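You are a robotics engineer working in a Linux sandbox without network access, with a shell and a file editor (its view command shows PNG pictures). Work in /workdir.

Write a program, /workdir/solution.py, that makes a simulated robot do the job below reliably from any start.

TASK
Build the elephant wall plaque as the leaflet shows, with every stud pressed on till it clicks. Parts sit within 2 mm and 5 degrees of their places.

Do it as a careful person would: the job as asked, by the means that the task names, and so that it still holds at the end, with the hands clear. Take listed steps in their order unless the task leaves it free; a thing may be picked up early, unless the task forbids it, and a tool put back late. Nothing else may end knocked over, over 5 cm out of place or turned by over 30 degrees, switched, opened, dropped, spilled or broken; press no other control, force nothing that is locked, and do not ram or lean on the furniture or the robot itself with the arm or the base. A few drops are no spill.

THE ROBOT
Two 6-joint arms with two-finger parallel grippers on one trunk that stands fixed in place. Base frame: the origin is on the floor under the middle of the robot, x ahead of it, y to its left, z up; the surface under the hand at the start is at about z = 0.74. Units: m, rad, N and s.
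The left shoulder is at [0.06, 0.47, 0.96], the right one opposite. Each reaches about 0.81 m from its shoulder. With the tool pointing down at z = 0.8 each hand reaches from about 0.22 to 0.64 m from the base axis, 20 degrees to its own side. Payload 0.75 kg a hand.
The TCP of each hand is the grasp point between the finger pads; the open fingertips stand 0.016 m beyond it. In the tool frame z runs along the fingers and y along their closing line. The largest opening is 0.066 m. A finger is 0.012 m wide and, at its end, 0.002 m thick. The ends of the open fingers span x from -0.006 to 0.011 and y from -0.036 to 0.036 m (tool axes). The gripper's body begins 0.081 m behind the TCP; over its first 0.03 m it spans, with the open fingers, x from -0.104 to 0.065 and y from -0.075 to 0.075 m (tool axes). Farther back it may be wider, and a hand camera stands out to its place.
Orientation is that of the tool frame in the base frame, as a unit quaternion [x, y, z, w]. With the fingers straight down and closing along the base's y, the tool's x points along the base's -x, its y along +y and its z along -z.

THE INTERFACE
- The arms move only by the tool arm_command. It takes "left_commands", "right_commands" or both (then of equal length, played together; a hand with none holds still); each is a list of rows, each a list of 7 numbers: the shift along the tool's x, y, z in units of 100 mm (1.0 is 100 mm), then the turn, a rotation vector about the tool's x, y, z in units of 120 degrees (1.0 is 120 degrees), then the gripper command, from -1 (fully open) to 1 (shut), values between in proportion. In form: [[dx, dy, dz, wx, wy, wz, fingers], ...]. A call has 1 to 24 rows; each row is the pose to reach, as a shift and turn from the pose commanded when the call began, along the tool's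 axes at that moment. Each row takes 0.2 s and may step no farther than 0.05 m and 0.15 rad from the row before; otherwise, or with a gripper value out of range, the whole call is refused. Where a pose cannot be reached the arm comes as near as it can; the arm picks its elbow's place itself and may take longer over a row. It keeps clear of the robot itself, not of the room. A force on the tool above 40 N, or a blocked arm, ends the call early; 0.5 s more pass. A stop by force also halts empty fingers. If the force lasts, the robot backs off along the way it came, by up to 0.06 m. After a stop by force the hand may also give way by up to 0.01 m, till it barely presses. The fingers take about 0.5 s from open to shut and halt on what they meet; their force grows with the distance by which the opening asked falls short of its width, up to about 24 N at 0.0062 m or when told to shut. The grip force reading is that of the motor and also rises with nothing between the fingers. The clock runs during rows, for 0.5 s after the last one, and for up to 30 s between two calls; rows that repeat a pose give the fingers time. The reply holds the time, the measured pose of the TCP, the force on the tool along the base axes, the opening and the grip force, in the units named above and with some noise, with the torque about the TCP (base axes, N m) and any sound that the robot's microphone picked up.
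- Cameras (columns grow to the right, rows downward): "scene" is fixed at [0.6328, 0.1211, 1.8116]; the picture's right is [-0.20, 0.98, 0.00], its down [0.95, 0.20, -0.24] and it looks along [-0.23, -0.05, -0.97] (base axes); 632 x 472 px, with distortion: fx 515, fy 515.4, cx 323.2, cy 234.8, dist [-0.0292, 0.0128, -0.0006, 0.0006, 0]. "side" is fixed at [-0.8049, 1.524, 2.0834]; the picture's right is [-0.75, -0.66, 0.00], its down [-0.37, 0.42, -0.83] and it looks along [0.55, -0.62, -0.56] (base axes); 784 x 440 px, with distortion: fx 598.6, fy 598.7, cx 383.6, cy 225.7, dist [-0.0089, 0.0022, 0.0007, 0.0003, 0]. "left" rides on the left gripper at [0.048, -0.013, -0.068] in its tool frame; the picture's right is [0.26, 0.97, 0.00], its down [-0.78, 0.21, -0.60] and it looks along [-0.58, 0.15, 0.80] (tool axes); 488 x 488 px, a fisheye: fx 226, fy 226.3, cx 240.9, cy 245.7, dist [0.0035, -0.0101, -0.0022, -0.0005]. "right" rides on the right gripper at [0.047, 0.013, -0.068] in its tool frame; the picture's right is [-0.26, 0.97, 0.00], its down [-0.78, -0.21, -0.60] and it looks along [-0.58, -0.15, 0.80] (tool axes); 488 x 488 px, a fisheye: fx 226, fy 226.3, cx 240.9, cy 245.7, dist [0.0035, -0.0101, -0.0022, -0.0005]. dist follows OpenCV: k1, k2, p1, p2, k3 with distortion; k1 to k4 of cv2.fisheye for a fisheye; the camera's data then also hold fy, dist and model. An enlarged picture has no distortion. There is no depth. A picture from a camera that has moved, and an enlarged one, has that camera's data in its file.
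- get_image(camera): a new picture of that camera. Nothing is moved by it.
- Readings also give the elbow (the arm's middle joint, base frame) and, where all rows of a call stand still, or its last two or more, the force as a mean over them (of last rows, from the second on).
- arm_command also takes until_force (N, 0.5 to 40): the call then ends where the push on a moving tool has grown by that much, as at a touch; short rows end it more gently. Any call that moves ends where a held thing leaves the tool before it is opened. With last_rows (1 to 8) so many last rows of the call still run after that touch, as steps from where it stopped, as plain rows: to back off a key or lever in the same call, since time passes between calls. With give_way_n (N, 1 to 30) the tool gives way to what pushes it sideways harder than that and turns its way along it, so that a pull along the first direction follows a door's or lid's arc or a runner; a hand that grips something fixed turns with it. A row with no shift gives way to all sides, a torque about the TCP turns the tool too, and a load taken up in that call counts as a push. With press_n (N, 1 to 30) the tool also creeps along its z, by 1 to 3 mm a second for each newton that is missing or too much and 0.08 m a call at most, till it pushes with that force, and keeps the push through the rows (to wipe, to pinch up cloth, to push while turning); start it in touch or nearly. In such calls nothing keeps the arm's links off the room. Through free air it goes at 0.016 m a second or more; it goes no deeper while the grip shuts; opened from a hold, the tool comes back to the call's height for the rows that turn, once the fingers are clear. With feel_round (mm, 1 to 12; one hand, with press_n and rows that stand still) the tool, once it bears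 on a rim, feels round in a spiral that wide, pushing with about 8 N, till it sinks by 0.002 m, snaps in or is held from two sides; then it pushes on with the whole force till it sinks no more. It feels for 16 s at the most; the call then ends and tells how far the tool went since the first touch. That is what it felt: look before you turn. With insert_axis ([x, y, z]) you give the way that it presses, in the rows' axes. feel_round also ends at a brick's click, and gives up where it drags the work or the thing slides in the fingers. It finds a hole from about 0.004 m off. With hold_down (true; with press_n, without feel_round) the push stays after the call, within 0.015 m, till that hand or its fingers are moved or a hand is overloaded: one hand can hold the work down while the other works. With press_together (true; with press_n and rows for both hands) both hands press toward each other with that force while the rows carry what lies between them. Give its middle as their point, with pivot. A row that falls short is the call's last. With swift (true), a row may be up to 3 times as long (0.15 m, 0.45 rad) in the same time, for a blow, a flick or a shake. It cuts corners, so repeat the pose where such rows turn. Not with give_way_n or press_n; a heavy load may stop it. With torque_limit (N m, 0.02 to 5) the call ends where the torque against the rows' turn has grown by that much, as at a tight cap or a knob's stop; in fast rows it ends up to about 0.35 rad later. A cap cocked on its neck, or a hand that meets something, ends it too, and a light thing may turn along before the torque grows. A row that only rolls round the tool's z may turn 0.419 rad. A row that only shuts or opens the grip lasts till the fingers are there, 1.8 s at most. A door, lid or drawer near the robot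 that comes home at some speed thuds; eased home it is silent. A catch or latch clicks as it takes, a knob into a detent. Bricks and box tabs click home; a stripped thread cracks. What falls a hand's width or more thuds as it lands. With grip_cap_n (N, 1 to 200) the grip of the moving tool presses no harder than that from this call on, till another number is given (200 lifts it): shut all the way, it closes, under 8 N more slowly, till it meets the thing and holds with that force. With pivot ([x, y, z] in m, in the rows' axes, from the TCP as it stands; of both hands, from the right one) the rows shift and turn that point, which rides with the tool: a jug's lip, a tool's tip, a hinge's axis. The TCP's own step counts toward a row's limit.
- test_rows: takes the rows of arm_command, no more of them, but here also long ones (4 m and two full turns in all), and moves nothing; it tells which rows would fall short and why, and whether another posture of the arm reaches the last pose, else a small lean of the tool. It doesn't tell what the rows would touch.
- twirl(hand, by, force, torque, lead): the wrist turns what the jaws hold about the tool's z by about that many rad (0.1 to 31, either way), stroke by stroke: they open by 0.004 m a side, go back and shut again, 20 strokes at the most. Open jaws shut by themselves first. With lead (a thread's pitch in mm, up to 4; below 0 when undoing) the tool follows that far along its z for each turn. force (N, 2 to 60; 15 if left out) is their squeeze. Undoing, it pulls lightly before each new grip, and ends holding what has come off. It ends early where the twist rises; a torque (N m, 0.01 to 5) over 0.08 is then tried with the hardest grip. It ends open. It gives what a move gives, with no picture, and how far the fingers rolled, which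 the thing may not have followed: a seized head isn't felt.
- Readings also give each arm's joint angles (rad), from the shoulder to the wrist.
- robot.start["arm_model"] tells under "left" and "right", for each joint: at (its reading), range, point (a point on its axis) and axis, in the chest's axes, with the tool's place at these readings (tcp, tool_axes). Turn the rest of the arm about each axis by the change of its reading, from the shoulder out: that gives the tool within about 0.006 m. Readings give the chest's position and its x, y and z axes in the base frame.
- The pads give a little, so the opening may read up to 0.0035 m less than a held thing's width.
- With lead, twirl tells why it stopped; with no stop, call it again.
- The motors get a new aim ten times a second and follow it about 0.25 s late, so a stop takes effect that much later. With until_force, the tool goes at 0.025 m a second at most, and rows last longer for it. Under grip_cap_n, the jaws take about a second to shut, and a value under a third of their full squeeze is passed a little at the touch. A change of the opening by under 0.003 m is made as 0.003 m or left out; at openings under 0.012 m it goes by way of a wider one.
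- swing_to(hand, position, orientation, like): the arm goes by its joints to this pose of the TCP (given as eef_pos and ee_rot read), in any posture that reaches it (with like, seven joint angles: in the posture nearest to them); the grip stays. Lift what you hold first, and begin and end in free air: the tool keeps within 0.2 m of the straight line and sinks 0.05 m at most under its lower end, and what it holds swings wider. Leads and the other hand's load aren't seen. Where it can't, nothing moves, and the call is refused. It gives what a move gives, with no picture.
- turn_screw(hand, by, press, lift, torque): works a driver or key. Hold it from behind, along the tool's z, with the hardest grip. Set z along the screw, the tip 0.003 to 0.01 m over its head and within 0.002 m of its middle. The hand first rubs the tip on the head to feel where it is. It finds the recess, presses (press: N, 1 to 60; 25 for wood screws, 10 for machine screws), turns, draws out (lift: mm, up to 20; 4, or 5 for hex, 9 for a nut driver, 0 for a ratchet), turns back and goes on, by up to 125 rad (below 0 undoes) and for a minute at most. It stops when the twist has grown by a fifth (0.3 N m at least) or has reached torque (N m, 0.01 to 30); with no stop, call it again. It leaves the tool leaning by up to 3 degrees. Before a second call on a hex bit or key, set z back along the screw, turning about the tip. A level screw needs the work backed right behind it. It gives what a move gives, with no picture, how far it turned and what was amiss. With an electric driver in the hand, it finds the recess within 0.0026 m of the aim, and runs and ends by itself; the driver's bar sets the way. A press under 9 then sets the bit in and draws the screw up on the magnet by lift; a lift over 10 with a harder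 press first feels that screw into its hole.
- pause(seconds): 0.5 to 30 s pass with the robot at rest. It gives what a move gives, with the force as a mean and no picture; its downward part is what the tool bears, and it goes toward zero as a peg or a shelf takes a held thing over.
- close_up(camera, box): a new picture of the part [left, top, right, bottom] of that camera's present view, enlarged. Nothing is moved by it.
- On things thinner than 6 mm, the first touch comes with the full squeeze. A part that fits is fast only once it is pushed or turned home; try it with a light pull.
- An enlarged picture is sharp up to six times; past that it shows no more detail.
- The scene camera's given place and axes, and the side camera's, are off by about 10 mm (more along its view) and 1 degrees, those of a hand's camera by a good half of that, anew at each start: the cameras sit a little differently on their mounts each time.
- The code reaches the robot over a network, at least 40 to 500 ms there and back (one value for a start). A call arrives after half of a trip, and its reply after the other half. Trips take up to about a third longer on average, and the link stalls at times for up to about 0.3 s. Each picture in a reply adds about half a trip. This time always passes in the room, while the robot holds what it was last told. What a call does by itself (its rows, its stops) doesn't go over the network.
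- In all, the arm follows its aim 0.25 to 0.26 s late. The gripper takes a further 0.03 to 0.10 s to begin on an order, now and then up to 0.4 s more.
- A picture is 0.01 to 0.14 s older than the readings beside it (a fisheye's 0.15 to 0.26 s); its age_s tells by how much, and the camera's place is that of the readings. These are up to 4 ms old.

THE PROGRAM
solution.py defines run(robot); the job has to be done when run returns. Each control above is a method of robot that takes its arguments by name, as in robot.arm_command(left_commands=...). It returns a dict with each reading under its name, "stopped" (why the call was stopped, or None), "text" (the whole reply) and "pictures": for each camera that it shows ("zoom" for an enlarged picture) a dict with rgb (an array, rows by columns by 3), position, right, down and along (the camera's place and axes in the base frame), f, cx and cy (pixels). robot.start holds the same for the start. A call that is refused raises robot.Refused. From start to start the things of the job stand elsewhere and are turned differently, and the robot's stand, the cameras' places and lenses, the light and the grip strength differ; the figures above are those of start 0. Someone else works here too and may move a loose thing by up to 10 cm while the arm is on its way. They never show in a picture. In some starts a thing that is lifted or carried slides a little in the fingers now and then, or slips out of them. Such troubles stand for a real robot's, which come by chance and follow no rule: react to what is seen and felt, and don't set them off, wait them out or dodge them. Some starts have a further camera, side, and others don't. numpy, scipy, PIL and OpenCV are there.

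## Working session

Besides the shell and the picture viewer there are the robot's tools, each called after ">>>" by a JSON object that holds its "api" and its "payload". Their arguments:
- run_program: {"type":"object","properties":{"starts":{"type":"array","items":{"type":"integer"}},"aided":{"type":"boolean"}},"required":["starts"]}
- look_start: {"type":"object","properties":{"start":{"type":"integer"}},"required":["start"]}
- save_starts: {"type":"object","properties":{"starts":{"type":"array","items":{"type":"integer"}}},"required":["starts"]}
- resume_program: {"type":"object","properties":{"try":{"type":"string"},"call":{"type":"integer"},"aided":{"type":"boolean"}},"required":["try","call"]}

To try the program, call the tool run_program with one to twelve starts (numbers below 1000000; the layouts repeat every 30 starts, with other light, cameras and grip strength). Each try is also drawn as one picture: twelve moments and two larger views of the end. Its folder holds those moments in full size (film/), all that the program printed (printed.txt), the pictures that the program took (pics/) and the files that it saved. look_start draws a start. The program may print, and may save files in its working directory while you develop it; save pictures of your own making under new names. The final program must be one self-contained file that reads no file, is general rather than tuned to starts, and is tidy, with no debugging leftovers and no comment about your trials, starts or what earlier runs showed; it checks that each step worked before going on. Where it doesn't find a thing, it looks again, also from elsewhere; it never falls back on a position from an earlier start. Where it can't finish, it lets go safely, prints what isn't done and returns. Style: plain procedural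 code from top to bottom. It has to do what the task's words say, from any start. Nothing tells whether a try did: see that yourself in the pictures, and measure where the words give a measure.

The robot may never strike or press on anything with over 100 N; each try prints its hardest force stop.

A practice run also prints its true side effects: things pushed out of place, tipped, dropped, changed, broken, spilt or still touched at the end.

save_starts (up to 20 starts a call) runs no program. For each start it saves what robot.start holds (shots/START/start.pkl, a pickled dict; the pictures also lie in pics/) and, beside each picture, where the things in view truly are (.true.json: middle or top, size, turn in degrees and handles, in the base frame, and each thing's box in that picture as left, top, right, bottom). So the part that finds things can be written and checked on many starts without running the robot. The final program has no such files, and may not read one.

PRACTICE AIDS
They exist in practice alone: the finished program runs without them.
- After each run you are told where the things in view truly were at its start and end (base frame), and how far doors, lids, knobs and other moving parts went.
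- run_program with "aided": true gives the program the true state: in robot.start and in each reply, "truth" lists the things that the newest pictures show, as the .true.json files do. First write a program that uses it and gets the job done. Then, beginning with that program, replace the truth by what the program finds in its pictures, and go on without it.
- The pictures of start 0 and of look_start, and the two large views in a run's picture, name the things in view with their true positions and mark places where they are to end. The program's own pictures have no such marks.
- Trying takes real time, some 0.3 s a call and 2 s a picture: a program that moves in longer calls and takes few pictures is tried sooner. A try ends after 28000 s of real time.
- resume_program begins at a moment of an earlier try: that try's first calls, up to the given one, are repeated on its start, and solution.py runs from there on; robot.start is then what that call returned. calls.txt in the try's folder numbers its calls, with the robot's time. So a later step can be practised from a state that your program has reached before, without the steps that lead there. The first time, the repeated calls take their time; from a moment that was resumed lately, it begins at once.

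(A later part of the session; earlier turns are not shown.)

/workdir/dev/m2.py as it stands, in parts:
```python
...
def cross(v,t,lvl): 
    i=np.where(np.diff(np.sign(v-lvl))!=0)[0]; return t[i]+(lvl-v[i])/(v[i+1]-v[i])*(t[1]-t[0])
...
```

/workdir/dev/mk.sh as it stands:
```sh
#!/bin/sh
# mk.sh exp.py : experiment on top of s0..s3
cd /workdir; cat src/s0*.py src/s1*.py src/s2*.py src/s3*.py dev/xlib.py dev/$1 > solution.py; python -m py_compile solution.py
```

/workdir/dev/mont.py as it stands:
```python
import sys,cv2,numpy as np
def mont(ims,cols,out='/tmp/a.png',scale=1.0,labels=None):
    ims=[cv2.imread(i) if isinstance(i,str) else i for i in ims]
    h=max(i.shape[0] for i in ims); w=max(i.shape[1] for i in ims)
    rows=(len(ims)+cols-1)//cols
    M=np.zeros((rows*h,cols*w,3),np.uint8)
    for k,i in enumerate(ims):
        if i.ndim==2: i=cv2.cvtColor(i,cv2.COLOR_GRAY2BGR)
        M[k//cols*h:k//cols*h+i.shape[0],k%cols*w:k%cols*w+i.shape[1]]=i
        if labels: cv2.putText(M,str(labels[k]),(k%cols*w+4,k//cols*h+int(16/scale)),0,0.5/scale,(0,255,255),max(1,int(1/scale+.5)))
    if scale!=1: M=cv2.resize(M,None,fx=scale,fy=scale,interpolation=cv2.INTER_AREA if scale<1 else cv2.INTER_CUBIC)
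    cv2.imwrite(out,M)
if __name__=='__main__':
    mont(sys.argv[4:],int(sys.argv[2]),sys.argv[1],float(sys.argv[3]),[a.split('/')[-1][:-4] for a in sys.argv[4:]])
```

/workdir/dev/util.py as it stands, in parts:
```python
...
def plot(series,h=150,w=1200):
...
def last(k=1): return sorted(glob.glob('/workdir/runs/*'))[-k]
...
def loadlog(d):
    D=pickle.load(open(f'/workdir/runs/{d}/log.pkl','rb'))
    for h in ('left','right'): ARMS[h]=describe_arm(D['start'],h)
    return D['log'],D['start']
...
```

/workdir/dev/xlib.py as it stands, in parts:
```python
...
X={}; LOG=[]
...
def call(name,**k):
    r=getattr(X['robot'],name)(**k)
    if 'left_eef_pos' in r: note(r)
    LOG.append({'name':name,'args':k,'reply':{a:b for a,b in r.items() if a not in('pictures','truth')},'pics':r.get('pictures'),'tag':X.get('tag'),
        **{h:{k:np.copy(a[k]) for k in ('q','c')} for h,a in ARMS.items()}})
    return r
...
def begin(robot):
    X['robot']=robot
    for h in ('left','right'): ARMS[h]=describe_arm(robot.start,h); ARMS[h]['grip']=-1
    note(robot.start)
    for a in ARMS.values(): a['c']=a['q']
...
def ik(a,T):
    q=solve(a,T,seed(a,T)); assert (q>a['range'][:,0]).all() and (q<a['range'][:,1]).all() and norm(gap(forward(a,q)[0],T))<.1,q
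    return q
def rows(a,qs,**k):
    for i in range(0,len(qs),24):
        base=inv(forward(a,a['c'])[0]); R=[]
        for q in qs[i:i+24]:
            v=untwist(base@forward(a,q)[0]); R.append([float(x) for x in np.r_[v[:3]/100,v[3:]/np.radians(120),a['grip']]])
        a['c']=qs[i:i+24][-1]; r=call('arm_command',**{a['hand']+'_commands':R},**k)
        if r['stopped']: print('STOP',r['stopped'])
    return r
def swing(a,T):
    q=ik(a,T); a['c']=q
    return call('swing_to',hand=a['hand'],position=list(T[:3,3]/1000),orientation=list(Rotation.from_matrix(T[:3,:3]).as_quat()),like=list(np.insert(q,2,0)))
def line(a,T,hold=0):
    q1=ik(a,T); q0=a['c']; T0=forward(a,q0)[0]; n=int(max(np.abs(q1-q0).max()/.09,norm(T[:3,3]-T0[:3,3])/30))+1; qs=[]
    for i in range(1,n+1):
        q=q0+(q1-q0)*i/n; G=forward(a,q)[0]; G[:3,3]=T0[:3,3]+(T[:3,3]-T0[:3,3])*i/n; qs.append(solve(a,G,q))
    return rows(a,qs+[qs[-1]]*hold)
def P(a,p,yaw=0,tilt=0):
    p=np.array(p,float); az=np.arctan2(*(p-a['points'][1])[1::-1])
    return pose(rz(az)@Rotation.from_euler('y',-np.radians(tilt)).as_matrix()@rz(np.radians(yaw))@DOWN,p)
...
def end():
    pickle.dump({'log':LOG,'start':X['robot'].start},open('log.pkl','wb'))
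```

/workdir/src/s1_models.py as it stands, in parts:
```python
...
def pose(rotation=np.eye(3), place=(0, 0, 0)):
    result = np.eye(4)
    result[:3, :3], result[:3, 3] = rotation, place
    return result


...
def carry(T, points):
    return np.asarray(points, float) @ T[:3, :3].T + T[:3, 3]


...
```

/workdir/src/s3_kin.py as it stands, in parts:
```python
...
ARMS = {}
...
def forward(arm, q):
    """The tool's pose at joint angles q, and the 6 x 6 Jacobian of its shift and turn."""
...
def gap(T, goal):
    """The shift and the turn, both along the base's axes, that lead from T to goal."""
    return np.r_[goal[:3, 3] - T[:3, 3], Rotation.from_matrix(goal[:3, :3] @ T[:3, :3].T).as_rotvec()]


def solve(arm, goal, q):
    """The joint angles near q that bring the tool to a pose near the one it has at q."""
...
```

View /tmp/a.png

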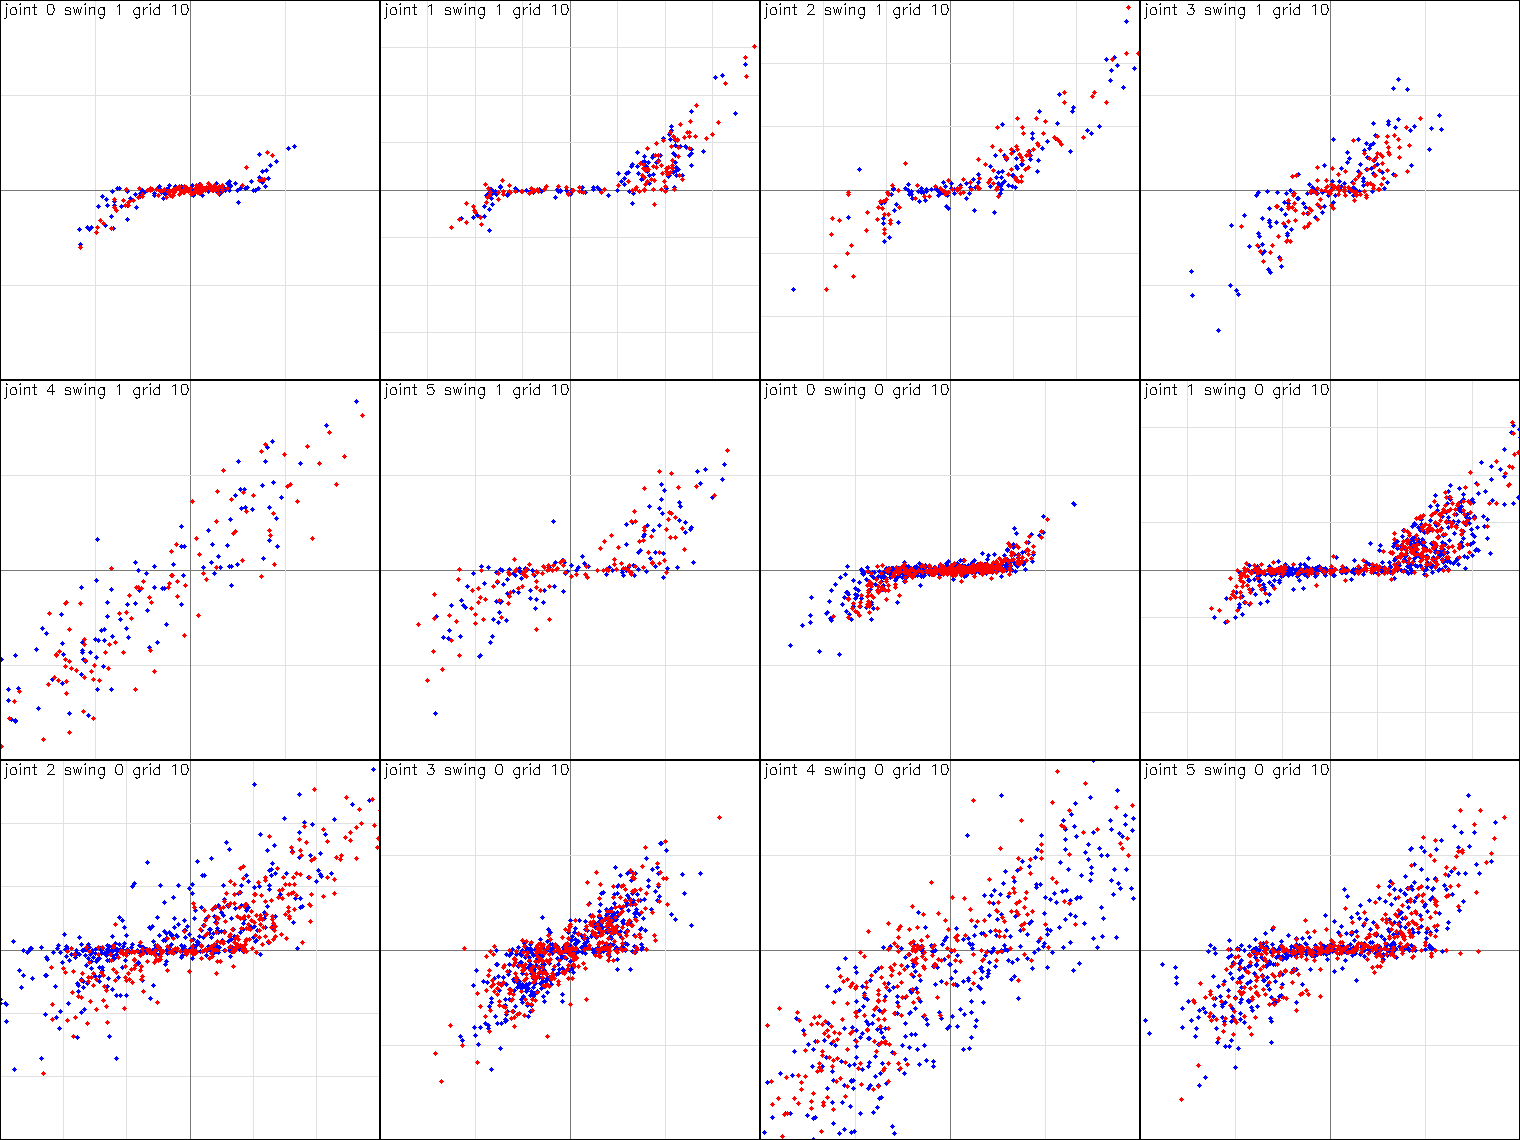

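```bash
cd /workdir/dev && cat > l7.py <<'EOF'
from util import *
for sw in (True,False):
  R=[]
  for d in ('009_start0','009_start13'):
    L,st=loadlog(d); a=ARMS['left']
    for p,e in zip(L,L[1:]):
        if e['tag'] in ('base','k.7','n2','swing') and (e['tag']=='swing')==sw:
            T,J=forward(a,e['left']['q']); tau=(np.diag([.001]*3+[1]*3)@J).T@np.r_[e['reply']['left_ft_force'],e['reply']['left_ft_torque']]
            R.append(np.r_[(e['left']['c']-e['left']['q'])*1000,(e['left']['q']-p['left']['q'])*1000,(e['left']['c']-p['left']['c'])*1000,tau])
  R=np.array(R); U,DQ,DC,TAU=R[:,:6],R[:,6:12],R[:,12:18],R[:,18:]
  for k in (3,4):
    ok=np.abs(DQ[:,k])>2; A=np.c_[np.ones(len(R)),np.sign(DQ[:,k]),np.delete(U,k,1),DC][ok]; x=np.linalg.lstsq(A,U[ok,k],rcond=None)[0]
    A0=A[:,:2]; x0=np.linalg.lstsq(A0,U[ok,k],rcond=None)[0]
    print(sw,k,x0,(U[ok,k]-A0@x0).std().round(2),x,(U[ok,k]-A@x).std().round(2))
L,st=loadlog('009_start0'); n=0
for p,e in zip(L,L[1:]):
    if e['tag']=='swing' and n<26:
        n+=1; r=e['reply']; print(((e['left']['c']-p['left']['c'])*1000)[[1,2,4]].round(1),((e['left']['q']-p['left']['q'])*1000)[[1,2,4]].round(1),((e['left']['c']-e['left']['q'])*1000)[[1,2,4]].round(1),r['left_joint angles'],(e['left']['q'][[1,2,4]]*1000).round(1),round(r['clock']-p['reply']['clock'],1))
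print(e['reply']['text'][:300])
EOF
python l7.py
```

```text
True 3 [-0.02   0.696] 2.38 [-1.192 -0.746  0.01  -0.036 -0.054 -0.031 -0.243 -0.126  0.016  0.014  0.384  0.004  0.12 ] 1.84
True 4 [-1.673  0.847] 4.14 [-4.711 -1.381  0.008  0.039 -0.477 -0.021 -0.001 -0.001  0.074  0.247  0.053  0.169  0.04 ] 3.01
False 3 [0.135 0.666] 2.4 [-0.68  -0.827 -0.034 -0.018 -0.038 -0.015 -0.235 -0.043  0.013  0.05   0.444  0.021  0.113] 1.89
False 4 [1.098 1.084] 5.34 [-4.401 -0.925 -0.038  0.029 -0.475 -0.02   0.004 -0.017  0.061  0.254  0.022  0.164  0.031] 3.53
[ 28.4  43.9 -86.4] [  2.2  37.3 -77. ] [-8.7 -1.4 -3.5] [0.862, 0.749, 0.0, 1.134, 0.0, 1.258, -0.744] [ 748.7 1134.2 1258.5] 1.2
[  8.6   9.  -17.1] [  9.1   8.1 -16.8] [-9.2 -0.4 -3.9] [0.86, 0.757, 0.0, 1.141, 0.0, 1.241, -0.745] [ 757.9 1142.2 1241.8] 1.2
[ 3.4  4.1 -7.5] [ 5.4  4.8 -7.6] [-11.2  -1.1  -3.8] [0.86, 0.764, 0.0, 1.147, 0.0, 1.234, -0.745] [ 763.3 1147.  1234.2] 1.2
[-28.3  -7.6   2.9] [-3.6  1.  -3.7] [-36.   -9.7   2.8] [0.86, 0.759, 0.0, 1.148, 0.0, 1.23, -0.745] [ 759.7 1148.  1230.5] 1.1
[27.8 -5.4  5.6] [-0.7 -0.2  3.2] [ -7.5 -14.9   5.3] [0.86, 0.759, 0.0, 1.148, -0.002, 1.234, -0.749] [ 759.  1147.8 1233.7] 1.2
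[ 1.4 -0.7 -1.3] [ 2.8 -0.1  2.6] [ -8.9 -15.5   1.3] [0.86, 0.763, 0.0, 1.148, 0.002, 1.236, -0.747] [ 761.8 1147.7 1236.3] 1.2
[-24.1   0.1  -5.9] [ 0.3 -0.7 -0.4] [-33.3 -14.7  -4.2] [0.86, 0.763, 0.0, 1.147, 0.0, 1.236, -0.747] [ 762.1 1147.  1235.9] 1.1
[-4.   3.8 -1.3] [-0.3 -0.9 -0.1] [-37.  -10.   -5.4] [0.859, 0.763, 0.0, 1.147, 0.0, 1.236, -0.747] [ 761.9 1146.2 1235.9] 1.2
[ 2.2  5.6 -1.2] [-0.9  1.3 -3.6] [-33.9  -5.7  -3. ] [0.859, 0.761, 0.0, 1.147, -0.005, 1.232, -0.745] [ 761.  1147.4 1232.2] 1.1
[12.4 -7.9  7.3] [-0.9 -0.3 -1.7] [-20.6 -13.4   6. ] [0.86, 0.761, 0.0, 1.147, 0.002, 1.23, -0.745] [ 760.1 1147.2 1230.6] 1.2
[ 17.1  12.9 -11.7] [ 5.7  1.4 -3.5] [-9.1 -1.8 -2.2] [0.86, 0.766, 0.0, 1.148, -0.002, 1.227, -0.745] [ 765.8 1148.6 1227. ] 1.1
[  6.2   5.5 -11.2] [  6.2   5.4 -12. ] [-9.2 -1.7 -1.4] [0.86, 0.773, 0.0, 1.154, -0.002, 1.215, -0.745] [ 772. 1154. 1215.] 1.2
[ 23.7  42.5 -83.6] [ 27.4  18.9 -84.3] [-10.   -2.4  -2.9] [0.984, 0.885, 0.0, 0.941, -0.002, 0.867, -0.159] [885.2 940.5 866.4] 1.2
[  9.8   7.5 -15.9] [  8.2  12.4 -21.1] [-8.4 -7.3  2.4] [0.986, 0.894, 0.0, 0.953, 0.0, 0.845, -0.166] [893.4 952.9 845.2] 1.2
[  5.3 -12.5  -3. ] [ 7.2 -2.1  2.5] [-10.3 -17.8  -3. ] [0.986, 0.901, 0.0, 0.951, 0.005, 0.848, -0.166] [900.6 950.9 847.7] 1.1
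[-34.6   7.   -2.7] [-0.2 -0.2  0.7] [-44.7 -10.6  -6.5] [0.988, 0.901, 0.0, 0.951, -0.005, 0.848, -0.155] [900.3 950.7 848.4] 1.2
[-0.7  1.4 -3.2] [-1.4 -2.9  3.2] [-44.   -6.2 -12.9] [0.99, 0.899, 0.0, 0.948, -0.003, 0.852, -0.155] [898.9 947.7 851.7] 1.1
[23.9  6.2 -5.5] [ -1.1   4.8 -15.9] [-19.   -4.8  -2.5] [0.99, 0.899, 0.0, 0.953, 0.009, 0.836, -0.169] [897.8 952.5 835.8] 1.2
[ 11.2 -13.1  11.6] [0.4 0.2 5.5] [ -8.2 -18.1   3.6] [0.99, 0.899, 0.0, 0.953, 0.0, 0.841, -0.159] [898.2 952.8 841.2] 1.2
[ 0.8 -1.2  1.8] [ 2.9 -2.   6.5] [-10.4 -17.3  -1.1] [0.988, 0.901, 0.0, 0.951, -0.002, 0.848, -0.159] [901.1 950.8 847.7] 1.1
[-35.    7.7  -8.7] [-0.8 -2.6 -1.1] [-44.5  -7.1  -8.7] [0.988, 0.901, 0.0, 0.948, 0.0, 0.846, -0.162] [900.3 948.2 846.7] 1.2
[-0.7  6.4 -2. ] [ -8.4  10.3 -15.3] [-36.8 -10.9   4.6] [0.988, 0.892, 0.0, 0.958, -0.003, 0.831, -0.162] [891.9 958.5 831.3] 1.2
[ 43.6 -14.2   7. ] [16.1 -4.4 11.2] [ -9.3 -20.7   0.4] [0.988, 0.909, 0.0, 0.955, -0.002, 0.843, -0.157] [907.9 954.1 842.5] 1.2
[  3.4  15.6 -20.3] [ 4.7 -3.3 -9.5] [-10.6  -1.8 -10.4] [0.988, 0.913, 0.0, 0.951, 0.0, 0.833, -0.157] [912.6 950.9 833. ] 1.1
[-11.3  50.1 -87.1] [ -6.1  24.5 -71.8] [-43.2   4.9 -11.5] [0.97, 0.873, 0.0, 0.92, 0.0, 1.072, 0.103] [ 873.3  919.4 1071.4] 1.3
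[ 39.2  14.1 -22.6] [  3.1  26.6 -36.4] [-7.  -7.7  2.3] [0.969, 0.876, 0.0, 0.946, -0.002, 1.035, 0.103] [ 876.4  946.  1035. ] 1.1
clock: 792.4
left_eef_pos: [0.4202, -0.0109, 0.8274]
left_ee_rot: [0.026, 0.994, -0.081, 0.063]
left_ft_force: [-0.2, 0.8, 3.0]
left_ft_torque: [0.1, 0.06, 0.07]
left_gripper_width: 0.0661
left_grip_force: 0.1
left_joint angles: [0.927, 0.892, 0.0, 0.944, 0.003, 1.101, 0.873]
left_elbow: [0.2229, 0.
```

```bash
cd /workdir/dev && cat > e7.py <<'EOF'
def run(robot):
    begin(robot)
    try:
        a=ARMS['left']; swing(ARMS['right'],P(ARMS['right'],[300,-400,950])); T0=P(a,[470,110,880]); swing(a,T0); c0=a['c']; call('pause',seconds=25)
        def at(d,w=(0,0,0)): return solve(a,pose(Rotation.from_rotvec(w).as_matrix()@T0[:3,:3],T0[:3,3]+d),c0)
        def series(name,f,n=20):
            X['tag']=name; out=[]
            for i in range(n): f(i); out.append((a['q']-a['c'])*1000)
            out=np.array(out); print(name.ljust(12),'p',' '.join('%.0f'%v for v in out[:,4]),'| r',' '.join('%.0f'%v for v in out[:,3]))
        z=np.array([0,0,1.])
        for s in (.02,.1,.3,1,3,8):
            series('z%g'%s,lambda i:rows(a,[at(z*s*(i%2-.5))]))
        series('z.3x8',lambda i:rows(a,[at(z*.3*(k%2-.5)) for k in range(i,i+9)]))
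        series('z8 back',lambda i:rows(a,[at(z*4),at(z*-4),at(z*0)]))
        series('roll2',lambda i:rows(a,[at(z*0,z*.002*(i%2-.5))]))
        series('roll30',lambda i:rows(a,[at(z*0,z*.03*(i%2-.5))]))
        series('z1 until',lambda i:rows(a,[at(z*(i%2-.5))],until_force=35))
    finally: end()
EOF
./mk.sh e7.py
```

```text
(no output)
```

>>> {"api": "run_program", "payload": {"starts": [0], "aided": true}}

```text
start 0: the program ran to its end; ended at 322 s after 223 calls; force stops 0; side effects: none; picture: runs/010_start0/film.png
truly, at the start (base frame, m): elephant plaque middle [0.438, 0.108, 0.765], turned -89.0 degrees; elephant body middle [0.272, 0.463, 0.75], turned -84.0 degrees; elephant trunk middle [0.366, 0.534, 0.75], turned -84.0 degrees; red howdah middle [0.482, -0.125, 0.75], turned -9.0 degrees; elephant head middle [0.378, 0.411, 0.75], turned -84.0 degrees; saddle cloth middle [0.604, 0.491, 0.745], turned -138.0 degrees; elephant ear middle [0.482, 0.421, 0.75], turned -84.0 degrees; elephant leg middle [0.305, -0.146, 0.75], turned -81.0 degrees; elephant leg middle [0.315, -0.201, 0.75], turned -81.0 degrees; elephant leg middle [0.324, -0.256, 0.75], turned -81.0 degrees; elephant leg middle [0.333, -0.311, 0.75], turned -81.0 degrees; mirror stud middle [0.427, -0.127, 0.75], turned -81.0 degrees; mirror stud middle [0.435, -0.17, 0.75], turned -81.0 degrees; mirror stud middle [0.469, -0.204, 0.75], turned -9.0 degrees; mirror stud middle [0.449, -0.257, 0.75], turned -81.0 degrees; mirror stud middle [0.456, -0.298, 0.75], turned -81.0 degrees
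truly, at the end (base frame, m): elephant plaque middle [0.438, 0.108, 0.765], turned -89.0 degrees; elephant body middle [0.272, 0.463, 0.75], turned -84.0 degrees; elephant trunk middle [0.366, 0.534, 0.75], turned -84.0 degrees; red howdah middle [0.482, -0.125, 0.75], turned -9.0 degrees; elephant head middle [0.378, 0.411, 0.75], turned -84.0 degrees; saddle cloth middle [0.604, 0.491, 0.745], turned -138.0 degrees; elephant ear middle [0.482, 0.421, 0.75], turned -84.0 degrees; elephant leg middle [0.305, -0.146, 0.75], turned -81.0 degrees; elephant leg middle [0.315, -0.201, 0.75], turned -81.0 degrees; elephant leg middle [0.324, -0.256, 0.75], turned -81.0 degrees; elephant leg middle [0.333, -0.311, 0.75], turned -81.0 degrees; mirror stud middle [0.427, -0.127, 0.75], turned -81.0 degrees; mirror stud middle [0.435, -0.17, 0.75], turned -81.0 degrees; mirror stud middle [0.469, -0.204, 0.75], turned -9.0 degrees; mirror stud middle [0.449, -0.257, 0.75], turned -81.0 degrees; mirror stud middle [0.456, -0.298, 0.75], turned -81.0 degrees
z0.02        p -1 -1 -0 -1 -0 -1 -0 -0 0 0 0 -0 -0 -0 -0 -0 -0 -0 -0 -0 | r 0 0 1 2 2 2 1 1 1 1 1 1 1 1 1 1 1 1 1 1
z0.1         p -0 -1 -0 -1 -0 -1 -1 -1 -1 -1 -1 1 2 2 3 2 2 2 -0 -1 | r 1 1 1 1 1 1 1 1 1 1 1 1 1 1 1 2 2 2 1 1
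z0.3         p -0 -1 -1 -1 0 -1 0 -1 0 -1 0 -1 0 1 1 1 1 1 1 1 | r 1 1 1 2 2 2 2 2 2 2 2 2 2 2 2 2 2 2 2 2
z1           p 1 -2 1 -2 1 1 4 3 5 3 1 -2 2 -0 -2 -4 -5 -6 -4 -7 | r 2 2 2 2 2 2 2 2 2 2 2 2 2 2 2 2 2 1 1 1
z3           p -1 -4 2 1 8 1 3 0 6 2 6 1 1 -1 2 -2 1 -2 3 -3 | r 1 2 2 2 2 2 2 2 2 2 2 2 2 2 3 2 2 2 2 2
z8           p 1 -2 5 -3 4 -2 -0 -10 -1 -10 2 1 1 -8 2 -6 1 -4 4 1 | r 2 2 2 2 2 2 1 2 2 1 2 2 2 1 1 2 2 2 2 2
z.3x8        p 2 -1 -4 -1 1 -1 -0 3 0 2 0 -2 -1 -2 -0 -1 -0 1 -0 3 | r 2 2 2 2 2 2 2 1 2 2 2 2 2 2 2 2 2 2 1 1
z8 back      p -5 -2 -1 -1 1 3 -1 2 -1 -3 -4 -5 -2 -1 -5 -3 0 4 -1 -5 | r 2 2 2 2 2 2 2 1 2 2 2 2 2 2 2 2 2 2 2 2
roll2        p -1 -1 -1 -1 -1 -1 3 2 2 2 2 2 2 2 -4 -4 -4 -3 -3 -3 | r 2 2 2 2 2 2 1 2 2 2 2 2 2 2 2 2 2 2 2 2
roll30       p 1 -4 -2 -8 6 3 8 8 3 1 3 1 -6 3 3 3 3 2 -0 1 | r -0 0 -2 -2 1 -2 -0 0 0 -0 -2 -2 -2 0 1 2 2 2 3 2
z1 until     p -3 -1 2 -1 2 -0 2 -0 1 -0 3 1 4 1 3 2 5 3 4 1 | r 2 0 0 0 0 1 1 1 0 0 0 -0 -0 -0 -0 -0 -0 -2 -2 -2
```

```bash
cd /workdir/dev && cat > e8.py <<'EOF'
def band(a,q):
    lev=-forward(a,q)[1][2,1]/500
    return np.array([0,9.8-29.4*lev,-9,0,0,0])/1000, np.array([5.5,-2.8+15.2*lev,7,1,1,4.5])/1000
def coarse(a,G,n=3):
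    qg=ik(a,G); b,w=band(a,qg); need=qg-a['q']; way=np.clip(need/.002,-1,1); c=qg+b+way*w
    rows(a,[a['c']+(c-a['c'])*(i+1)/n for i in range(n)]); a['way']=way
def fine(a,G,dz,V):
    T,J=forward(a,a['q']); tip=carry(T,[0,0,18]); goal=carry(G,[0,0,18])
    Jt=J.copy(); Jt[:3]+=np.cross(J[3:].T,tip-T[:3,3]).T
    dq=np.linalg.solve(Jt,np.r_[0,0,dz,0,0,0])
    e=np.r_[(goal-tip)[:2],gap(T,G)[5]]; e[2]*=abs(e[2])>.002
    dq[3:]+=V['g']*np.linalg.solve(Jt[[0,1,5]][:,3:],e)
    b,w=band(a,a['q']); way=np.where(np.abs(dq)>.0007,np.sign(dq),a['way']); way[:3]=a['way'][:3]
    c=a['c']+dq+(way-a['way'])*w*V['k']; a['way']=way; n=V['n']
    rows(a,[a['c']+(c-a['c'])*(i+1)/n for i in range(n)])
def run(robot):
    begin(robot); out={}
    try:
        for h,s in (('left',1),('right',-1)): swing(ARMS[h],P(ARMS[h],[300,s*400,950]))
        a=ARMS['left']; S=a['points'][1]
        for name,V in (('a',dict(k=.7,g=.7,n=1,R=560)),('b',dict(k=.7,g=.7,n=3,R=560)),('c',dict(k=.7,g=.7,n=1,R=520))):
            rng=np.random.default_rng(1); res=[]; t0=LOG[-1]['reply']['clock']
            for i in range(16):
                r=rng.uniform(400,640); az=rng.uniform(-1.05,-.85); tilt=max(0,np.degrees(np.arcsin((r-V['R'])/200)))
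                G=P(a,S*[1,1,0]+[r*np.cos(az),r*np.sin(az),835],rng.uniform(-60,60),tilt); up=lambda z:pose(G[:3,:3],G[:3,3]+[0,0,z])
                X['tag']='go'; line(a,up(45)); X['tag']=name
                def err():
                    e=gap(a['T'],G); p=carry(a['T'],[0,0,18])-carry(G,[0,0,18]); return norm(p[:2]),p[2],e[5]*1000,np.degrees(norm(e[3:5]))
                coarse(a,up(7)); row=[err()[0]]
                for n in range(10):
                    e=err()
                    if e[0]<.4 and e[1]<2.5 and abs(e[2])<4: break
                    fine(a,G,-np.clip(e[1]-1.2,0,2.5),V)
                e=err(); row+=[n,e[0],e[1],e[3]]
                fine(a,G,-e[1]-1,V); row+=list(err()[:2])
                fine(a,G,-4,V); row+=list(err()[:1])
                res.append(row+[r])
            res=np.array(res); print(name,'%.0fs'%(LOG[-1]['reply']['clock']-t0),np.sqrt((res**2).mean(0)),np.abs(res).max(0)); print(res[np.argsort(res[:,-1]),5].round(1))
    finally: end()
EOF
./mk.sh e8.py
```

```text
(no output)
```

>>> {"api": "run_program", "payload": {"starts": [0,13], "aided": true}}

```text
start 0: the program ran to its end; ended at 801 s after 564 calls; force stops 0; side effects: none; picture: runs/011_start0/film.png
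truly, at the start (base frame, m): elephant plaque middle [0.438, 0.108, 0.765], turned -89.0 degrees; elephant body middle [0.272, 0.463, 0.75], turned -84.0 degrees; elephant trunk middle [0.366, 0.534, 0.75], turned -84.0 degrees; red howdah middle [0.482, -0.125, 0.75], turned -9.0 degrees; elephant head middle [0.378, 0.411, 0.75], turned -84.0 degrees; saddle cloth middle [0.604, 0.491, 0.745], turned -138.0 degrees; elephant ear middle [0.482, 0.421, 0.75], turned -84.0 degrees; elephant leg middle [0.305, -0.146, 0.75], turned -81.0 degrees; elephant leg middle [0.315, -0.201, 0.75], turned -81.0 degrees; elephant leg middle [0.324, -0.256, 0.75], turned -81.0 degrees; elephant leg middle [0.333, -0.311, 0.75], turned -81.0 degrees; mirror stud middle [0.427, -0.127, 0.75], turned -81.0 degrees; mirror stud middle [0.435, -0.17, 0.75], turned -81.0 degrees; mirror stud middle [0.469, -0.204, 0.75], turned -9.0 degrees; mirror stud middle [0.449, -0.257, 0.75], turned -81.0 degrees; mirror stud middle [0.456, -0.298, 0.75], turned -81.0 degrees
truly, at the end (base frame, m): elephant plaque middle [0.438, 0.108, 0.765], turned -89.0 degrees; elephant body middle [0.272, 0.463, 0.75], turned -84.0 degrees; elephant trunk middle [0.366, 0.534, 0.75], turned -84.0 degrees; red howdah middle [0.482, -0.125, 0.75], turned -9.0 degrees; elephant head middle [0.378, 0.411, 0.75], turned -84.0 degrees; saddle cloth middle [0.604, 0.491, 0.745], turned -138.0 degrees; elephant ear middle [0.482, 0.421, 0.75], turned -84.0 degrees; elephant leg middle [0.305, -0.146, 0.75], turned -81.0 degrees; elephant leg middle [0.315, -0.201, 0.75], turned -81.0 degrees; elephant leg middle [0.324, -0.256, 0.75], turned -81.0 degrees; elephant leg middle [0.333, -0.311, 0.75], turned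 -81.0 degrees; mirror stud middle [0.427, -0.127, 0.75], turned -81.0 degrees; mirror stud middle [0.435, -0.17, 0.75], turned -81.0 degrees; mirror stud middle [0.469, -0.204, 0.75], turned -9.0 degrees; mirror stud middle [0.449, -0.257, 0.75], turned -81.0 degrees; mirror stud middle [0.456, -0.298, 0.75], turned -81.0 degrees
a 250s [  1.29   7.77   0.73   2.41   0.36   1.47   2.43   1.23 514.78] [  1.95   9.     1.81   4.8    0.67   3.83   4.83   2.25 630.8 ]
[0.7 0.1 0.8 1.3 0.8 1.  0.8 0.6 0.3 3.3 0.9 3.8 0.7 1.1 0.9 0.2]
b 299s [  1.39   7.38   0.75   1.94   0.41   1.24   1.89   1.28 514.78] [  2.54   9.     1.52   4.14   0.62   3.11   4.15   2.29 630.8 ]
[1.  0.7 2.  1.2 0.4 1.3 0.6 0.4 0.9 0.4 1.5 3.1 1.3 0.6 0.4 0. ]
c 247s [  1.52   7.75   0.66   1.73   0.36   0.87   1.9    1.25 514.78] [  2.75   9.     1.31   3.02   0.72   1.67   3.42   2.67 630.8 ]
[0.6 1.4 1.7 0.7 0.6 0.4 1.  0.5 0.3 1.  0.3 0.9 0.4 0.8 0.6 1.3]

start 13: the program ran to its end; ended at 533 s after 444 calls; force stops 0; side effects: none; picture: runs/011_start13/film.png
truly, at the start (base frame, m): elephant plaque middle [0.461, 0.124, 0.765], turned -78.0 degrees; elephant body middle [0.31, 0.444, 0.75], turned -92.0 degrees; elephant trunk middle [0.412, 0.503, 0.75], turned -92.0 degrees; red howdah middle [0.555, -0.122, 0.75], turned -86.0 degrees; elephant head middle [0.408, 0.379, 0.75], turned -92.0 degrees; saddle cloth middle [0.636, 0.5, 0.745], turned -10.0 degrees; elephant ear middle [0.517, 0.484, 0.75], turned -72.0 degrees; elephant leg middle [0.359, -0.118, 0.75], turned -86.0 degrees; elephant leg middle [0.351, -0.186, 0.75], turned -88.0 degrees; elephant leg middle [0.366, -0.23, 0.75], turned -86.0 degrees; elephant leg middle [0.37, -0.286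, 0.75], turned -86.0 degrees; mirror stud middle [0.46, -0.153, 0.75], turned -149.0 degrees; mirror stud middle [0.483, -0.211, 0.75], turned -125.0 degrees; mirror stud middle [0.531, -0.193, 0.75], turned 127.0 degrees; mirror stud middle [0.491, -0.243, 0.75], turned -86.0 degrees; mirror stud middle [0.494, -0.285, 0.75], turned -86.0 degrees
truly, at the end (base frame, m): elephant plaque middle [0.461, 0.124, 0.765], turned -78.0 degrees; elephant body middle [0.31, 0.444, 0.75], turned -92.0 degrees; elephant trunk middle [0.412, 0.503, 0.75], turned -92.0 degrees; red howdah middle [0.555, -0.122, 0.75], turned -86.0 degrees; elephant head middle [0.408, 0.379, 0.75], turned -92.0 degrees; saddle cloth middle [0.636, 0.5, 0.745], turned -10.0 degrees; elephant ear middle [0.517, 0.484, 0.75], turned -72.0 degrees; elephant leg middle [0.359, -0.118, 0.75], turned -86.0 degrees; elephant leg middle [0.351, -0.186, 0.75], turned -88.0 degrees; elephant leg middle [0.366, -0.23, 0.75], turned -86.0 degrees; elephant leg middle [0.37, -0.286, 0.75], turned -86.0 degrees; mirror stud middle [0.46, -0.153, 0.75], turned -149.0 degrees; mirror stud middle [0.483, -0.211, 0.75], turned -125.0 degrees; mirror stud middle [0.531, -0.193, 0.75], turned 127.0 degrees; mirror stud middle [0.491, -0.243, 0.75], turned -86.0 degrees; mirror stud middle [0.494, -0.285, 0.75], turned -86.0 degrees
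a 162s [  0.92   5.92   0.41   1.9    0.29   1.06   1.91   1.07 514.78] [  1.8    9.     1.03   4.15   0.6    3.33   4.29   2.82 630.8 ]
[0.3 1.2 0.4 0.7 0.5 0.3 0.3 1.5 0.3 0.2 0.6 3.3 0.4 0.6 0.8 0.8]
b 220s [  0.84   6.18   0.41   1.87   0.31   0.87   1.87   0.97 514.78] [  1.23   9.     0.74   3.76   0.57   2.1    3.64   1.67 630.8 ]
[0.1 0.7 0.6 0.4 0.5 1.3 0.2 2.1 0.8 0.8 0.3 0.5 0.7 0.3 0.7 1.4]
c 147s [  0.93   4.78   0.31   1.37   0.32   0.65   1.34   0.88 514.78] [  1.57   9.     0.63   2.42   0.47   1.63   2.77   1.67 630.8 ]
[0.1 0.3 0.6 1.6 0.2 0.9 0.2 0.2 1.  0.5 0.5 0.8 0.4 0.3 0.7 0.4]
```

```bash
cd /workdir/dev && cat > l8.py <<'EOF'
from util import *
L,st=loadlog('011_start0'); a=ARMS['left']; ep=-1
f=lambda v:' '.join('%5.1f'%x for x in v)
for p,e in zip(L,L[1:]):
    if e['tag']=='a' and p['tag']=='go': ep+=1; print() if ep in(0,1,2,3) else 0
    if e['tag']=='a' and ep in (0,1,2,3):
        T,J=forward(a,e['left']['q']); tau=(np.diag([.001]*3+[1]*3)@J).T@np.r_[e['reply']['left_ft_force'],e['reply']['left_ft_torque']]
        row=np.array(e['args']['left_commands'][-1]); 
        print('dc',f((e['left']['c']-p['left']['c'])*1000),'| dq',f((e['left']['q']-p['left']['q'])*1000),'| u',f((e['left']['c']-e['left']['q'])*1000),'| t',f(tau[[1,2,4]]),'| %.1f %.1f'%(norm(row[:3])*100,norm(row[3:6])*2094),'%.2f'%e['left']['q'][2])
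EOF
python l8.py
```

```text
dc   5.5  37.5  47.9   0.4 -96.3  -4.4 | dq   4.9  44.2  24.8  -0.6 -91.2  -3.1 | u   8.4  -6.6   0.2   1.9  -8.5  -5.2 | t  -1.5  -1.4  -0.4 | 33.5 14.7 1.21
dc  -0.0   3.3   2.7   6.5  -8.4  -4.3 | dq   0.6   4.7   0.9   6.6  -7.3  -9.5 | u   7.7  -7.9   2.0   1.8  -9.6   0.0 | t  -1.5  -1.1  -0.2 | 2.8 6.8 1.21
dc   0.0   3.4   2.6   0.4  -6.3   9.5 | dq   1.4   1.0  14.0   0.2 -19.3   2.9 | u   6.3  -5.6  -9.5   2.0   3.4   6.6 | t  -1.4  -1.5  -0.5 | 2.5 9.7 1.23
dc   0.0   0.0   0.0  -3.6  -1.9   3.0 | dq  -0.1   2.2  -0.6   0.9   1.7  -0.2 | u   6.4  -7.8  -8.8  -2.4  -0.2   9.7 | t   0.2   1.8   1.4 | 0.8 4.2 1.22
dc   0.0   0.0   0.0  -2.6  -3.4   2.9 | dq   0.6   0.9   0.2  -3.9  -1.5  11.4 | u   5.8  -8.7  -9.1  -1.2  -2.1   1.3 | t  -0.9   0.4   0.7 | 0.8 4.7 1.22
dc   0.0   0.0   0.0  -1.0  -3.0 -10.4 | dq   1.9   4.7  -1.5  -2.9   2.4  -5.2 | u   4.0 -13.4  -7.6   0.7  -7.5  -3.9 | t   0.6   1.8   1.3 | 0.6 11.3 1.22
dc   0.0   0.0   0.0  -2.3  -5.3   7.2 | dq  -0.5   0.0   0.7  -1.0 -10.5   1.7 | u   4.4 -13.4  -8.3  -0.6  -2.3   1.6 | t  -0.1   0.6   0.6 | 1.1 8.5 1.22
dc   0.0   0.0   0.0  -0.8   2.7   0.3 | dq   0.4   0.0  -0.1  -0.7  -2.0   0.3 | u   4.0 -13.4  -8.2  -0.7   2.4   1.6 | t   0.0   0.2   0.1 | 0.6 2.8 1.22
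dc   0.0   0.0   0.0  -1.0   2.8   0.4 | dq   0.0   0.3  -0.1   0.1   2.4  -0.0 | u   4.0 -13.7  -8.1  -1.9   2.7   2.0 | t  -1.3  -1.9  -1.0 | 0.6 2.9 1.22
dc   0.0   0.0   0.0  -1.2   1.1   0.4 | dq   0.1   0.1   0.1   0.0  -0.0   0.0 | u   3.9 -13.8  -8.3  -3.1   3.8   2.3 | t  -1.0  -1.1  -0.4 | 0.3 1.5 1.22
dc   0.0   0.0   0.0  -1.4   0.9   0.5 | dq   0.5  -0.1   2.7   0.2  -2.9   0.2 | u   3.4 -13.7 -10.9  -4.7   7.6   2.7 | t  -1.2  -2.1  -1.1 | 0.3 1.6 1.23
dc   0.0  -3.7  -2.3  -2.3   6.1   0.9 | dq   0.3  -0.1  -1.5 -10.9  16.4   2.9 | u   3.1 -17.3 -11.8   3.9  -2.7   0.6 | t   2.0   3.4   1.8 | 2.6 2.2 1.23
dc  -0.0   5.7   3.7   6.1 -20.5  -7.8 | dq   0.2   0.7  -1.9  11.1 -16.6  -6.9 | u   2.9 -12.2  -6.3  -1.1  -6.6  -0.3 | t   0.5   1.8   1.3 | 4.7 13.7 1.22

dc   5.5  27.4  54.4  -1.0 -95.6   4.5 | dq   7.2  33.2  28.1  -6.2 -92.2  14.9 | u   5.1 -14.4   7.1   0.2  -9.3   3.7 | t  -2.0  -1.5  -0.5 | 30.6 13.9 0.93
dc  -0.0   3.0   2.9  -0.1  -4.6   0.0 | dq   0.2   0.4  13.5  -0.7 -11.6   1.3 | u   4.9 -11.8  -3.5   0.9  -2.4   2.4 | t  -1.6  -1.7  -0.9 | 2.6 1.2 0.94
dc  -0.0   2.4   2.1  -0.1  -8.2   0.1 | dq   0.4   5.5   0.4   0.0  -0.3   0.2 | u   4.5 -14.9  -1.9   0.7 -10.4   2.2 | t   0.2   1.9   1.6 | 1.8 3.8 0.94
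dc   0.0   0.0   0.0  -1.3  -6.6   0.4 | dq   0.4   1.6  -0.7   0.2  -9.0   0.2 | u   4.1 -16.5  -1.2  -0.8  -8.0   2.4 | t  -0.1   0.9   0.9 | 1.3 6.7 0.94
dc   0.0   0.0   0.0  -2.3  -0.4   0.6 | dq   0.3   0.2   0.1   0.1  -0.8   0.1 | u   3.8 -16.6  -1.3  -3.2  -7.6   3.0 | t   0.4   1.2   0.9 | 0.4 2.1 0.94
dc   0.0   0.0   0.0  -3.0  -0.0   0.8 | dq   0.3  -0.7   4.7  -8.3  -9.9   3.5 | u   3.5 -16.0  -6.0   2.1   2.3   0.3 | t  -1.5  -1.8  -0.9 | 0.5 2.6 0.95
dc   0.0   0.0   0.0   3.4   4.0  -0.6 | dq  -0.1   1.0  -1.0   3.0  10.3   0.5 | u   3.6 -17.0  -5.0   2.5  -4.1  -0.8 | t   1.2   2.9   2.1 | 1.0 5.1 0.95
dc   0.0   0.0   0.0   0.1  -5.5  -8.2 | dq  -0.1   0.9  -0.1   1.9  -0.5  -0.4 | u   3.7 -17.9  -4.9   0.7  -9.1  -8.6 | t   0.7   2.8   2.2 | 1.1 9.8 0.95
dc   0.0   0.0   0.0  -2.3  -4.1  -1.8 | dq   0.5  -0.3   3.4   0.1 -16.3  -9.2 | u   3.2 -17.6  -8.3  -1.7   3.1  -1.2 | t  -1.3  -1.9  -1.1 | 0.9 5.5 0.95
dc   0.0   0.0   0.0  -2.3   5.6  11.7 | dq  -0.4   0.4  -0.5  -6.3   8.3  10.4 | u   3.6 -18.1  -7.8   2.3   0.3   0.2 | t  -0.3  -0.2  -0.1 | 1.2 11.9 0.95
dc   0.0   0.0   0.0   4.5  -2.8  -8.7 | dq   0.5   0.1   0.4  -1.6   1.5   2.4 | u   3.1 -18.2  -8.2   8.5  -4.0 -10.9 | t  -1.3  -1.0  -0.3 | 0.9 7.7 0.95
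dc   0.0  -3.4  -2.5   3.0   4.4  -3.4 | dq   0.0  -0.2   0.2   7.8  -1.0 -10.4 | u   3.1 -21.4 -10.8   3.7   1.4  -3.9 | t  -1.4  -1.6  -0.8 | 2.8 3.3 0.95
dc  -0.0   5.2   3.8  -3.9 -12.7  10.3 | dq   0.2   0.3  -0.2   2.8  -9.0  -0.9 | u   2.9 -16.5  -6.8  -3.0  -2.3   7.2 | t  -1.6  -1.2  -0.4 | 3.9 9.4 0.95

dc  -5.5  10.2  60.3   1.0 -98.3   4.5 | dq  -7.6  -2.9  31.4   3.6 -80.5   4.1 | u  -5.7 -21.8  -1.3   1.0  -7.1   2.6 | t  -1.4  -1.9  -1.1 | 22.9 29.7 0.93
dc   0.0   2.8   3.3  -0.5  -8.3   0.1 | dq   0.0   0.0   0.2  -0.1  -4.8   0.0 | u  -5.7 -19.1   1.8   0.6 -10.6   2.7 | t  -1.0  -0.7  -0.1 | 2.5 2.3 0.93
dc  -0.0   2.8   3.3  -0.4  -5.2   0.1 | dq  -0.5   0.5   0.4   1.6  -6.7  -0.4 | u  -5.2 -16.9   4.6  -1.4  -9.1   3.2 | t  -1.7  -1.1  -0.2 | 2.5 0.9 0.93
dc   0.0   2.8   3.2  -0.4  -1.1  -7.7 | dq  -0.4  -0.1  17.3   0.2 -14.7  -0.2 | u  -4.8 -14.0  -9.4  -2.0   4.5  -4.3 | t  -1.5  -1.9  -1.0 | 2.9 9.3 0.95
dc   0.0   2.9   2.9   0.3  -6.6  -1.8 | dq  -0.3  -0.3   1.6   0.3  -4.1  -1.3 | u  -4.5 -10.8  -8.0  -2.0   2.1  -4.7 | t  -1.9  -1.7  -0.7 | 2.4 1.9 0.95
dc   0.0   2.7   2.7   0.7  -4.7  -0.2 | dq  -0.1   2.0   0.2  -0.4  -2.4  -0.0 | u  -4.4 -10.1  -5.5  -0.8  -0.2  -4.9 | t  -1.7  -0.7   0.1 | 2.3 1.0 0.95
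dc   0.0   1.3   1.3   1.4  -1.3  -0.3 | dq  -0.3   0.6   0.3   0.2  -3.6  -0.1 | u  -4.1  -9.4  -4.5   0.4   2.1  -5.1 | t  -1.8  -1.2  -0.3 | 1.2 1.8 0.95
dc   0.0   1.0   0.9   1.9   2.8  -0.5 | dq   0.2   2.8  -0.1   3.1   5.4  -1.5 | u  -4.2 -11.3  -3.4  -0.9  -0.5  -4.0 | t  -1.7  -1.1  -0.4 | 1.4 5.0 0.95
dc   0.0   0.0   0.0  -0.6  -3.1   0.2 | dq  -0.2   0.0   0.8  -0.0  -0.4  -0.1 | u  -4.1 -11.3  -4.3  -1.5  -3.2  -3.8 | t  -1.6  -1.2  -0.3 | 0.6 3.1 0.95
dc   0.0   0.0   0.0  -0.3  -2.3   0.1 | dq   0.1   2.1   0.2   0.1   0.7   0.0 | u  -4.2 -13.4  -4.5  -1.9  -6.2  -3.8 | t  -0.4   0.8   1.0 | 0.5 2.3 0.95
dc   0.0   0.0   0.0  -0.5  -3.9   0.1 | dq   0.2   3.5   0.3  -2.1   0.0   0.4 | u  -4.3 -16.9  -4.8  -0.3 -10.2  -4.0 | t   0.4   1.6   1.3 | 0.8 3.9 0.95
dc  -0.0  -3.3  -2.9   0.6   0.3  -0.1 | dq  -0.8   0.4   0.6  -1.6  -6.8  -0.9 | u  -3.5 -20.6  -8.3   1.8  -3.1  -3.3 | t  -0.9  -1.8  -1.2 | 3.2 5.9 0.95
dc   0.0   4.9   4.3   3.5 -11.1  -0.9 | dq   0.3   0.0   2.8   1.3  -2.7  -0.1 | u  -3.8 -15.7  -6.8   4.0 -11.5  -4.1 | t   1.6   3.5   2.6 | 4.0 3.7 0.95

dc  -5.5  62.9  39.8   0.8 -110.3  -4.5 | dq  -1.8  44.7  36.1  -0.1 -98.0  -1.8 | u -10.9  -6.3   4.2   2.6 -10.9  -9.4 | t  -1.4  -1.3  -0.2 | 35.8 7.7 1.82
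dc  -0.0   4.8   2.3  -8.7  -6.9  10.6 | dq  -2.7   6.6   3.7  -1.7 -11.4  -0.7 | u  -8.2  -8.2   2.8  -4.4  -6.4   1.9 | t  -1.1  -0.9  -0.1 | 2.9 8.9 1.83
dc  -0.0   4.9   2.2  -1.9  -6.5   1.2 | dq  -1.4   4.3   1.6  -0.0  -6.7   0.2 | u  -6.8  -7.7   3.3  -6.3  -6.2   2.9 | t  -1.4  -1.4  -0.3 | 2.5 1.6 1.83
dc  -0.0   5.9   2.5   0.4  -7.3  -0.2 | dq  -0.8   5.8   2.5  -1.1  -8.4  -0.1 | u  -6.0  -7.5   3.4  -4.8  -5.0   2.8 | t  -1.4  -1.4  -0.3 | 3.0 1.3 1.83
dc  -0.0   7.9   3.2   3.8  -9.8  -7.7 | dq  -0.5   8.8   4.5  -0.2 -12.7  -0.1 | u  -5.5  -8.5   2.1  -0.8  -2.2  -4.8 | t  -1.6  -1.4  -0.3 | 4.1 6.4 1.83
```

```bash
cd /workdir/dev && cat > e9.py <<'EOF'
def run(robot):
    begin(robot)
    try:
        a=ARMS['left']; swing(ARMS['right'],P(ARMS['right'],[300,-400,950]))
        for nm,p in (('near',[340,200,870]),('far',[470,110,870])):
            for k in (4,2,5):
                X['tag']='go'; swing(a,P(a,p)); c0=a['c']; call('pause',seconds=20); X['tag']=(nm,k)
                for i in range(36): rows(a,[c0+np.eye(6)[k]*.001*(i+1)])
    finally: end()
EOF
./mk.sh e9.py; cat > l9.py <<'EOF'
from util import *
L,st=loadlog(os.path.basename(last())); G={}
for e in L:
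    if isinstance(e['tag'],tuple): G.setdefault(e['tag'],[]).append(np.r_[e['left']['c'],e['left']['q']]*1000)
cols=[]
for t,v in G.items():
    v=np.array(v); cols.append(np.vstack(plot([[v[:,k]-v[0,k],v[:,6+k]-v[0,k]] for k in range(6)],h=130,w=320)))
cv2.imwrite('/tmp/a.png',np.hstack(cols)); print(list(G))
EOF
```

```text
(no output)
```

>>> {"api": "run_program", "payload": {"starts": [0], "aided": true}}

```text
start 0: the program ran to its end; ended at 385 s after 229 calls; force stops 0; side effects: none; picture: runs/012_start0/film.png
truly, at the start (base frame, m): elephant plaque middle [0.438, 0.108, 0.765], turned -89.0 degrees; elephant body middle [0.272, 0.463, 0.75], turned -84.0 degrees; elephant trunk middle [0.366, 0.534, 0.75], turned -84.0 degrees; red howdah middle [0.482, -0.125, 0.75], turned -9.0 degrees; elephant head middle [0.378, 0.411, 0.75], turned -84.0 degrees; saddle cloth middle [0.604, 0.491, 0.745], turned -138.0 degrees; elephant ear middle [0.482, 0.421, 0.75], turned -84.0 degrees; elephant leg middle [0.305, -0.146, 0.75], turned -81.0 degrees; elephant leg middle [0.315, -0.201, 0.75], turned -81.0 degrees; elephant leg middle [0.324, -0.256, 0.75], turned -81.0 degrees; elephant leg middle [0.333, -0.311, 0.75], turned -81.0 degrees; mirror stud middle [0.427, -0.127, 0.75], turned -81.0 degrees; mirror stud middle [0.435, -0.17, 0.75], turned -81.0 degrees; mirror stud middle [0.469, -0.204, 0.75], turned -9.0 degrees; mirror stud middle [0.449, -0.257, 0.75], turned -81.0 degrees; mirror stud middle [0.456, -0.298, 0.75], turned -81.0 degrees
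truly, at the end (base frame, m): elephant plaque middle [0.438, 0.108, 0.765], turned -89.0 degrees; elephant body middle [0.272, 0.463, 0.75], turned -84.0 degrees; elephant trunk middle [0.366, 0.534, 0.75], turned -84.0 degrees; red howdah middle [0.482, -0.125, 0.75], turned -9.0 degrees; elephant head middle [0.378, 0.411, 0.75], turned -84.0 degrees; saddle cloth middle [0.604, 0.491, 0.745], turned -138.0 degrees; elephant ear middle [0.482, 0.421, 0.75], turned -84.0 degrees; elephant leg middle [0.305, -0.146, 0.75], turned -81.0 degrees; elephant leg middle [0.315, -0.201, 0.75], turned -81.0 degrees; elephant leg middle [0.324, -0.256, 0.75], turned -81.0 degrees; elephant leg middle [0.333, -0.311, 0.75], turned -81.0 degrees; mirror stud middle [0.427, -0.127, 0.75], turned -81.0 degrees; mirror stud middle [0.435, -0.17, 0.75], turned -81.0 degrees; mirror stud middle [0.469, -0.204, 0.75], turned -9.0 degrees; mirror stud middle [0.449, -0.257, 0.75], turned -81.0 degrees; mirror stud middle [0.456, -0.298, 0.75], turned -81.0 degrees
```

```bash
cd /workdir/dev && python l9.py
```

```text
[('near', 4), ('near', 2), ('near', 5), ('far', 4), ('far', 2), ('far', 5)]
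```

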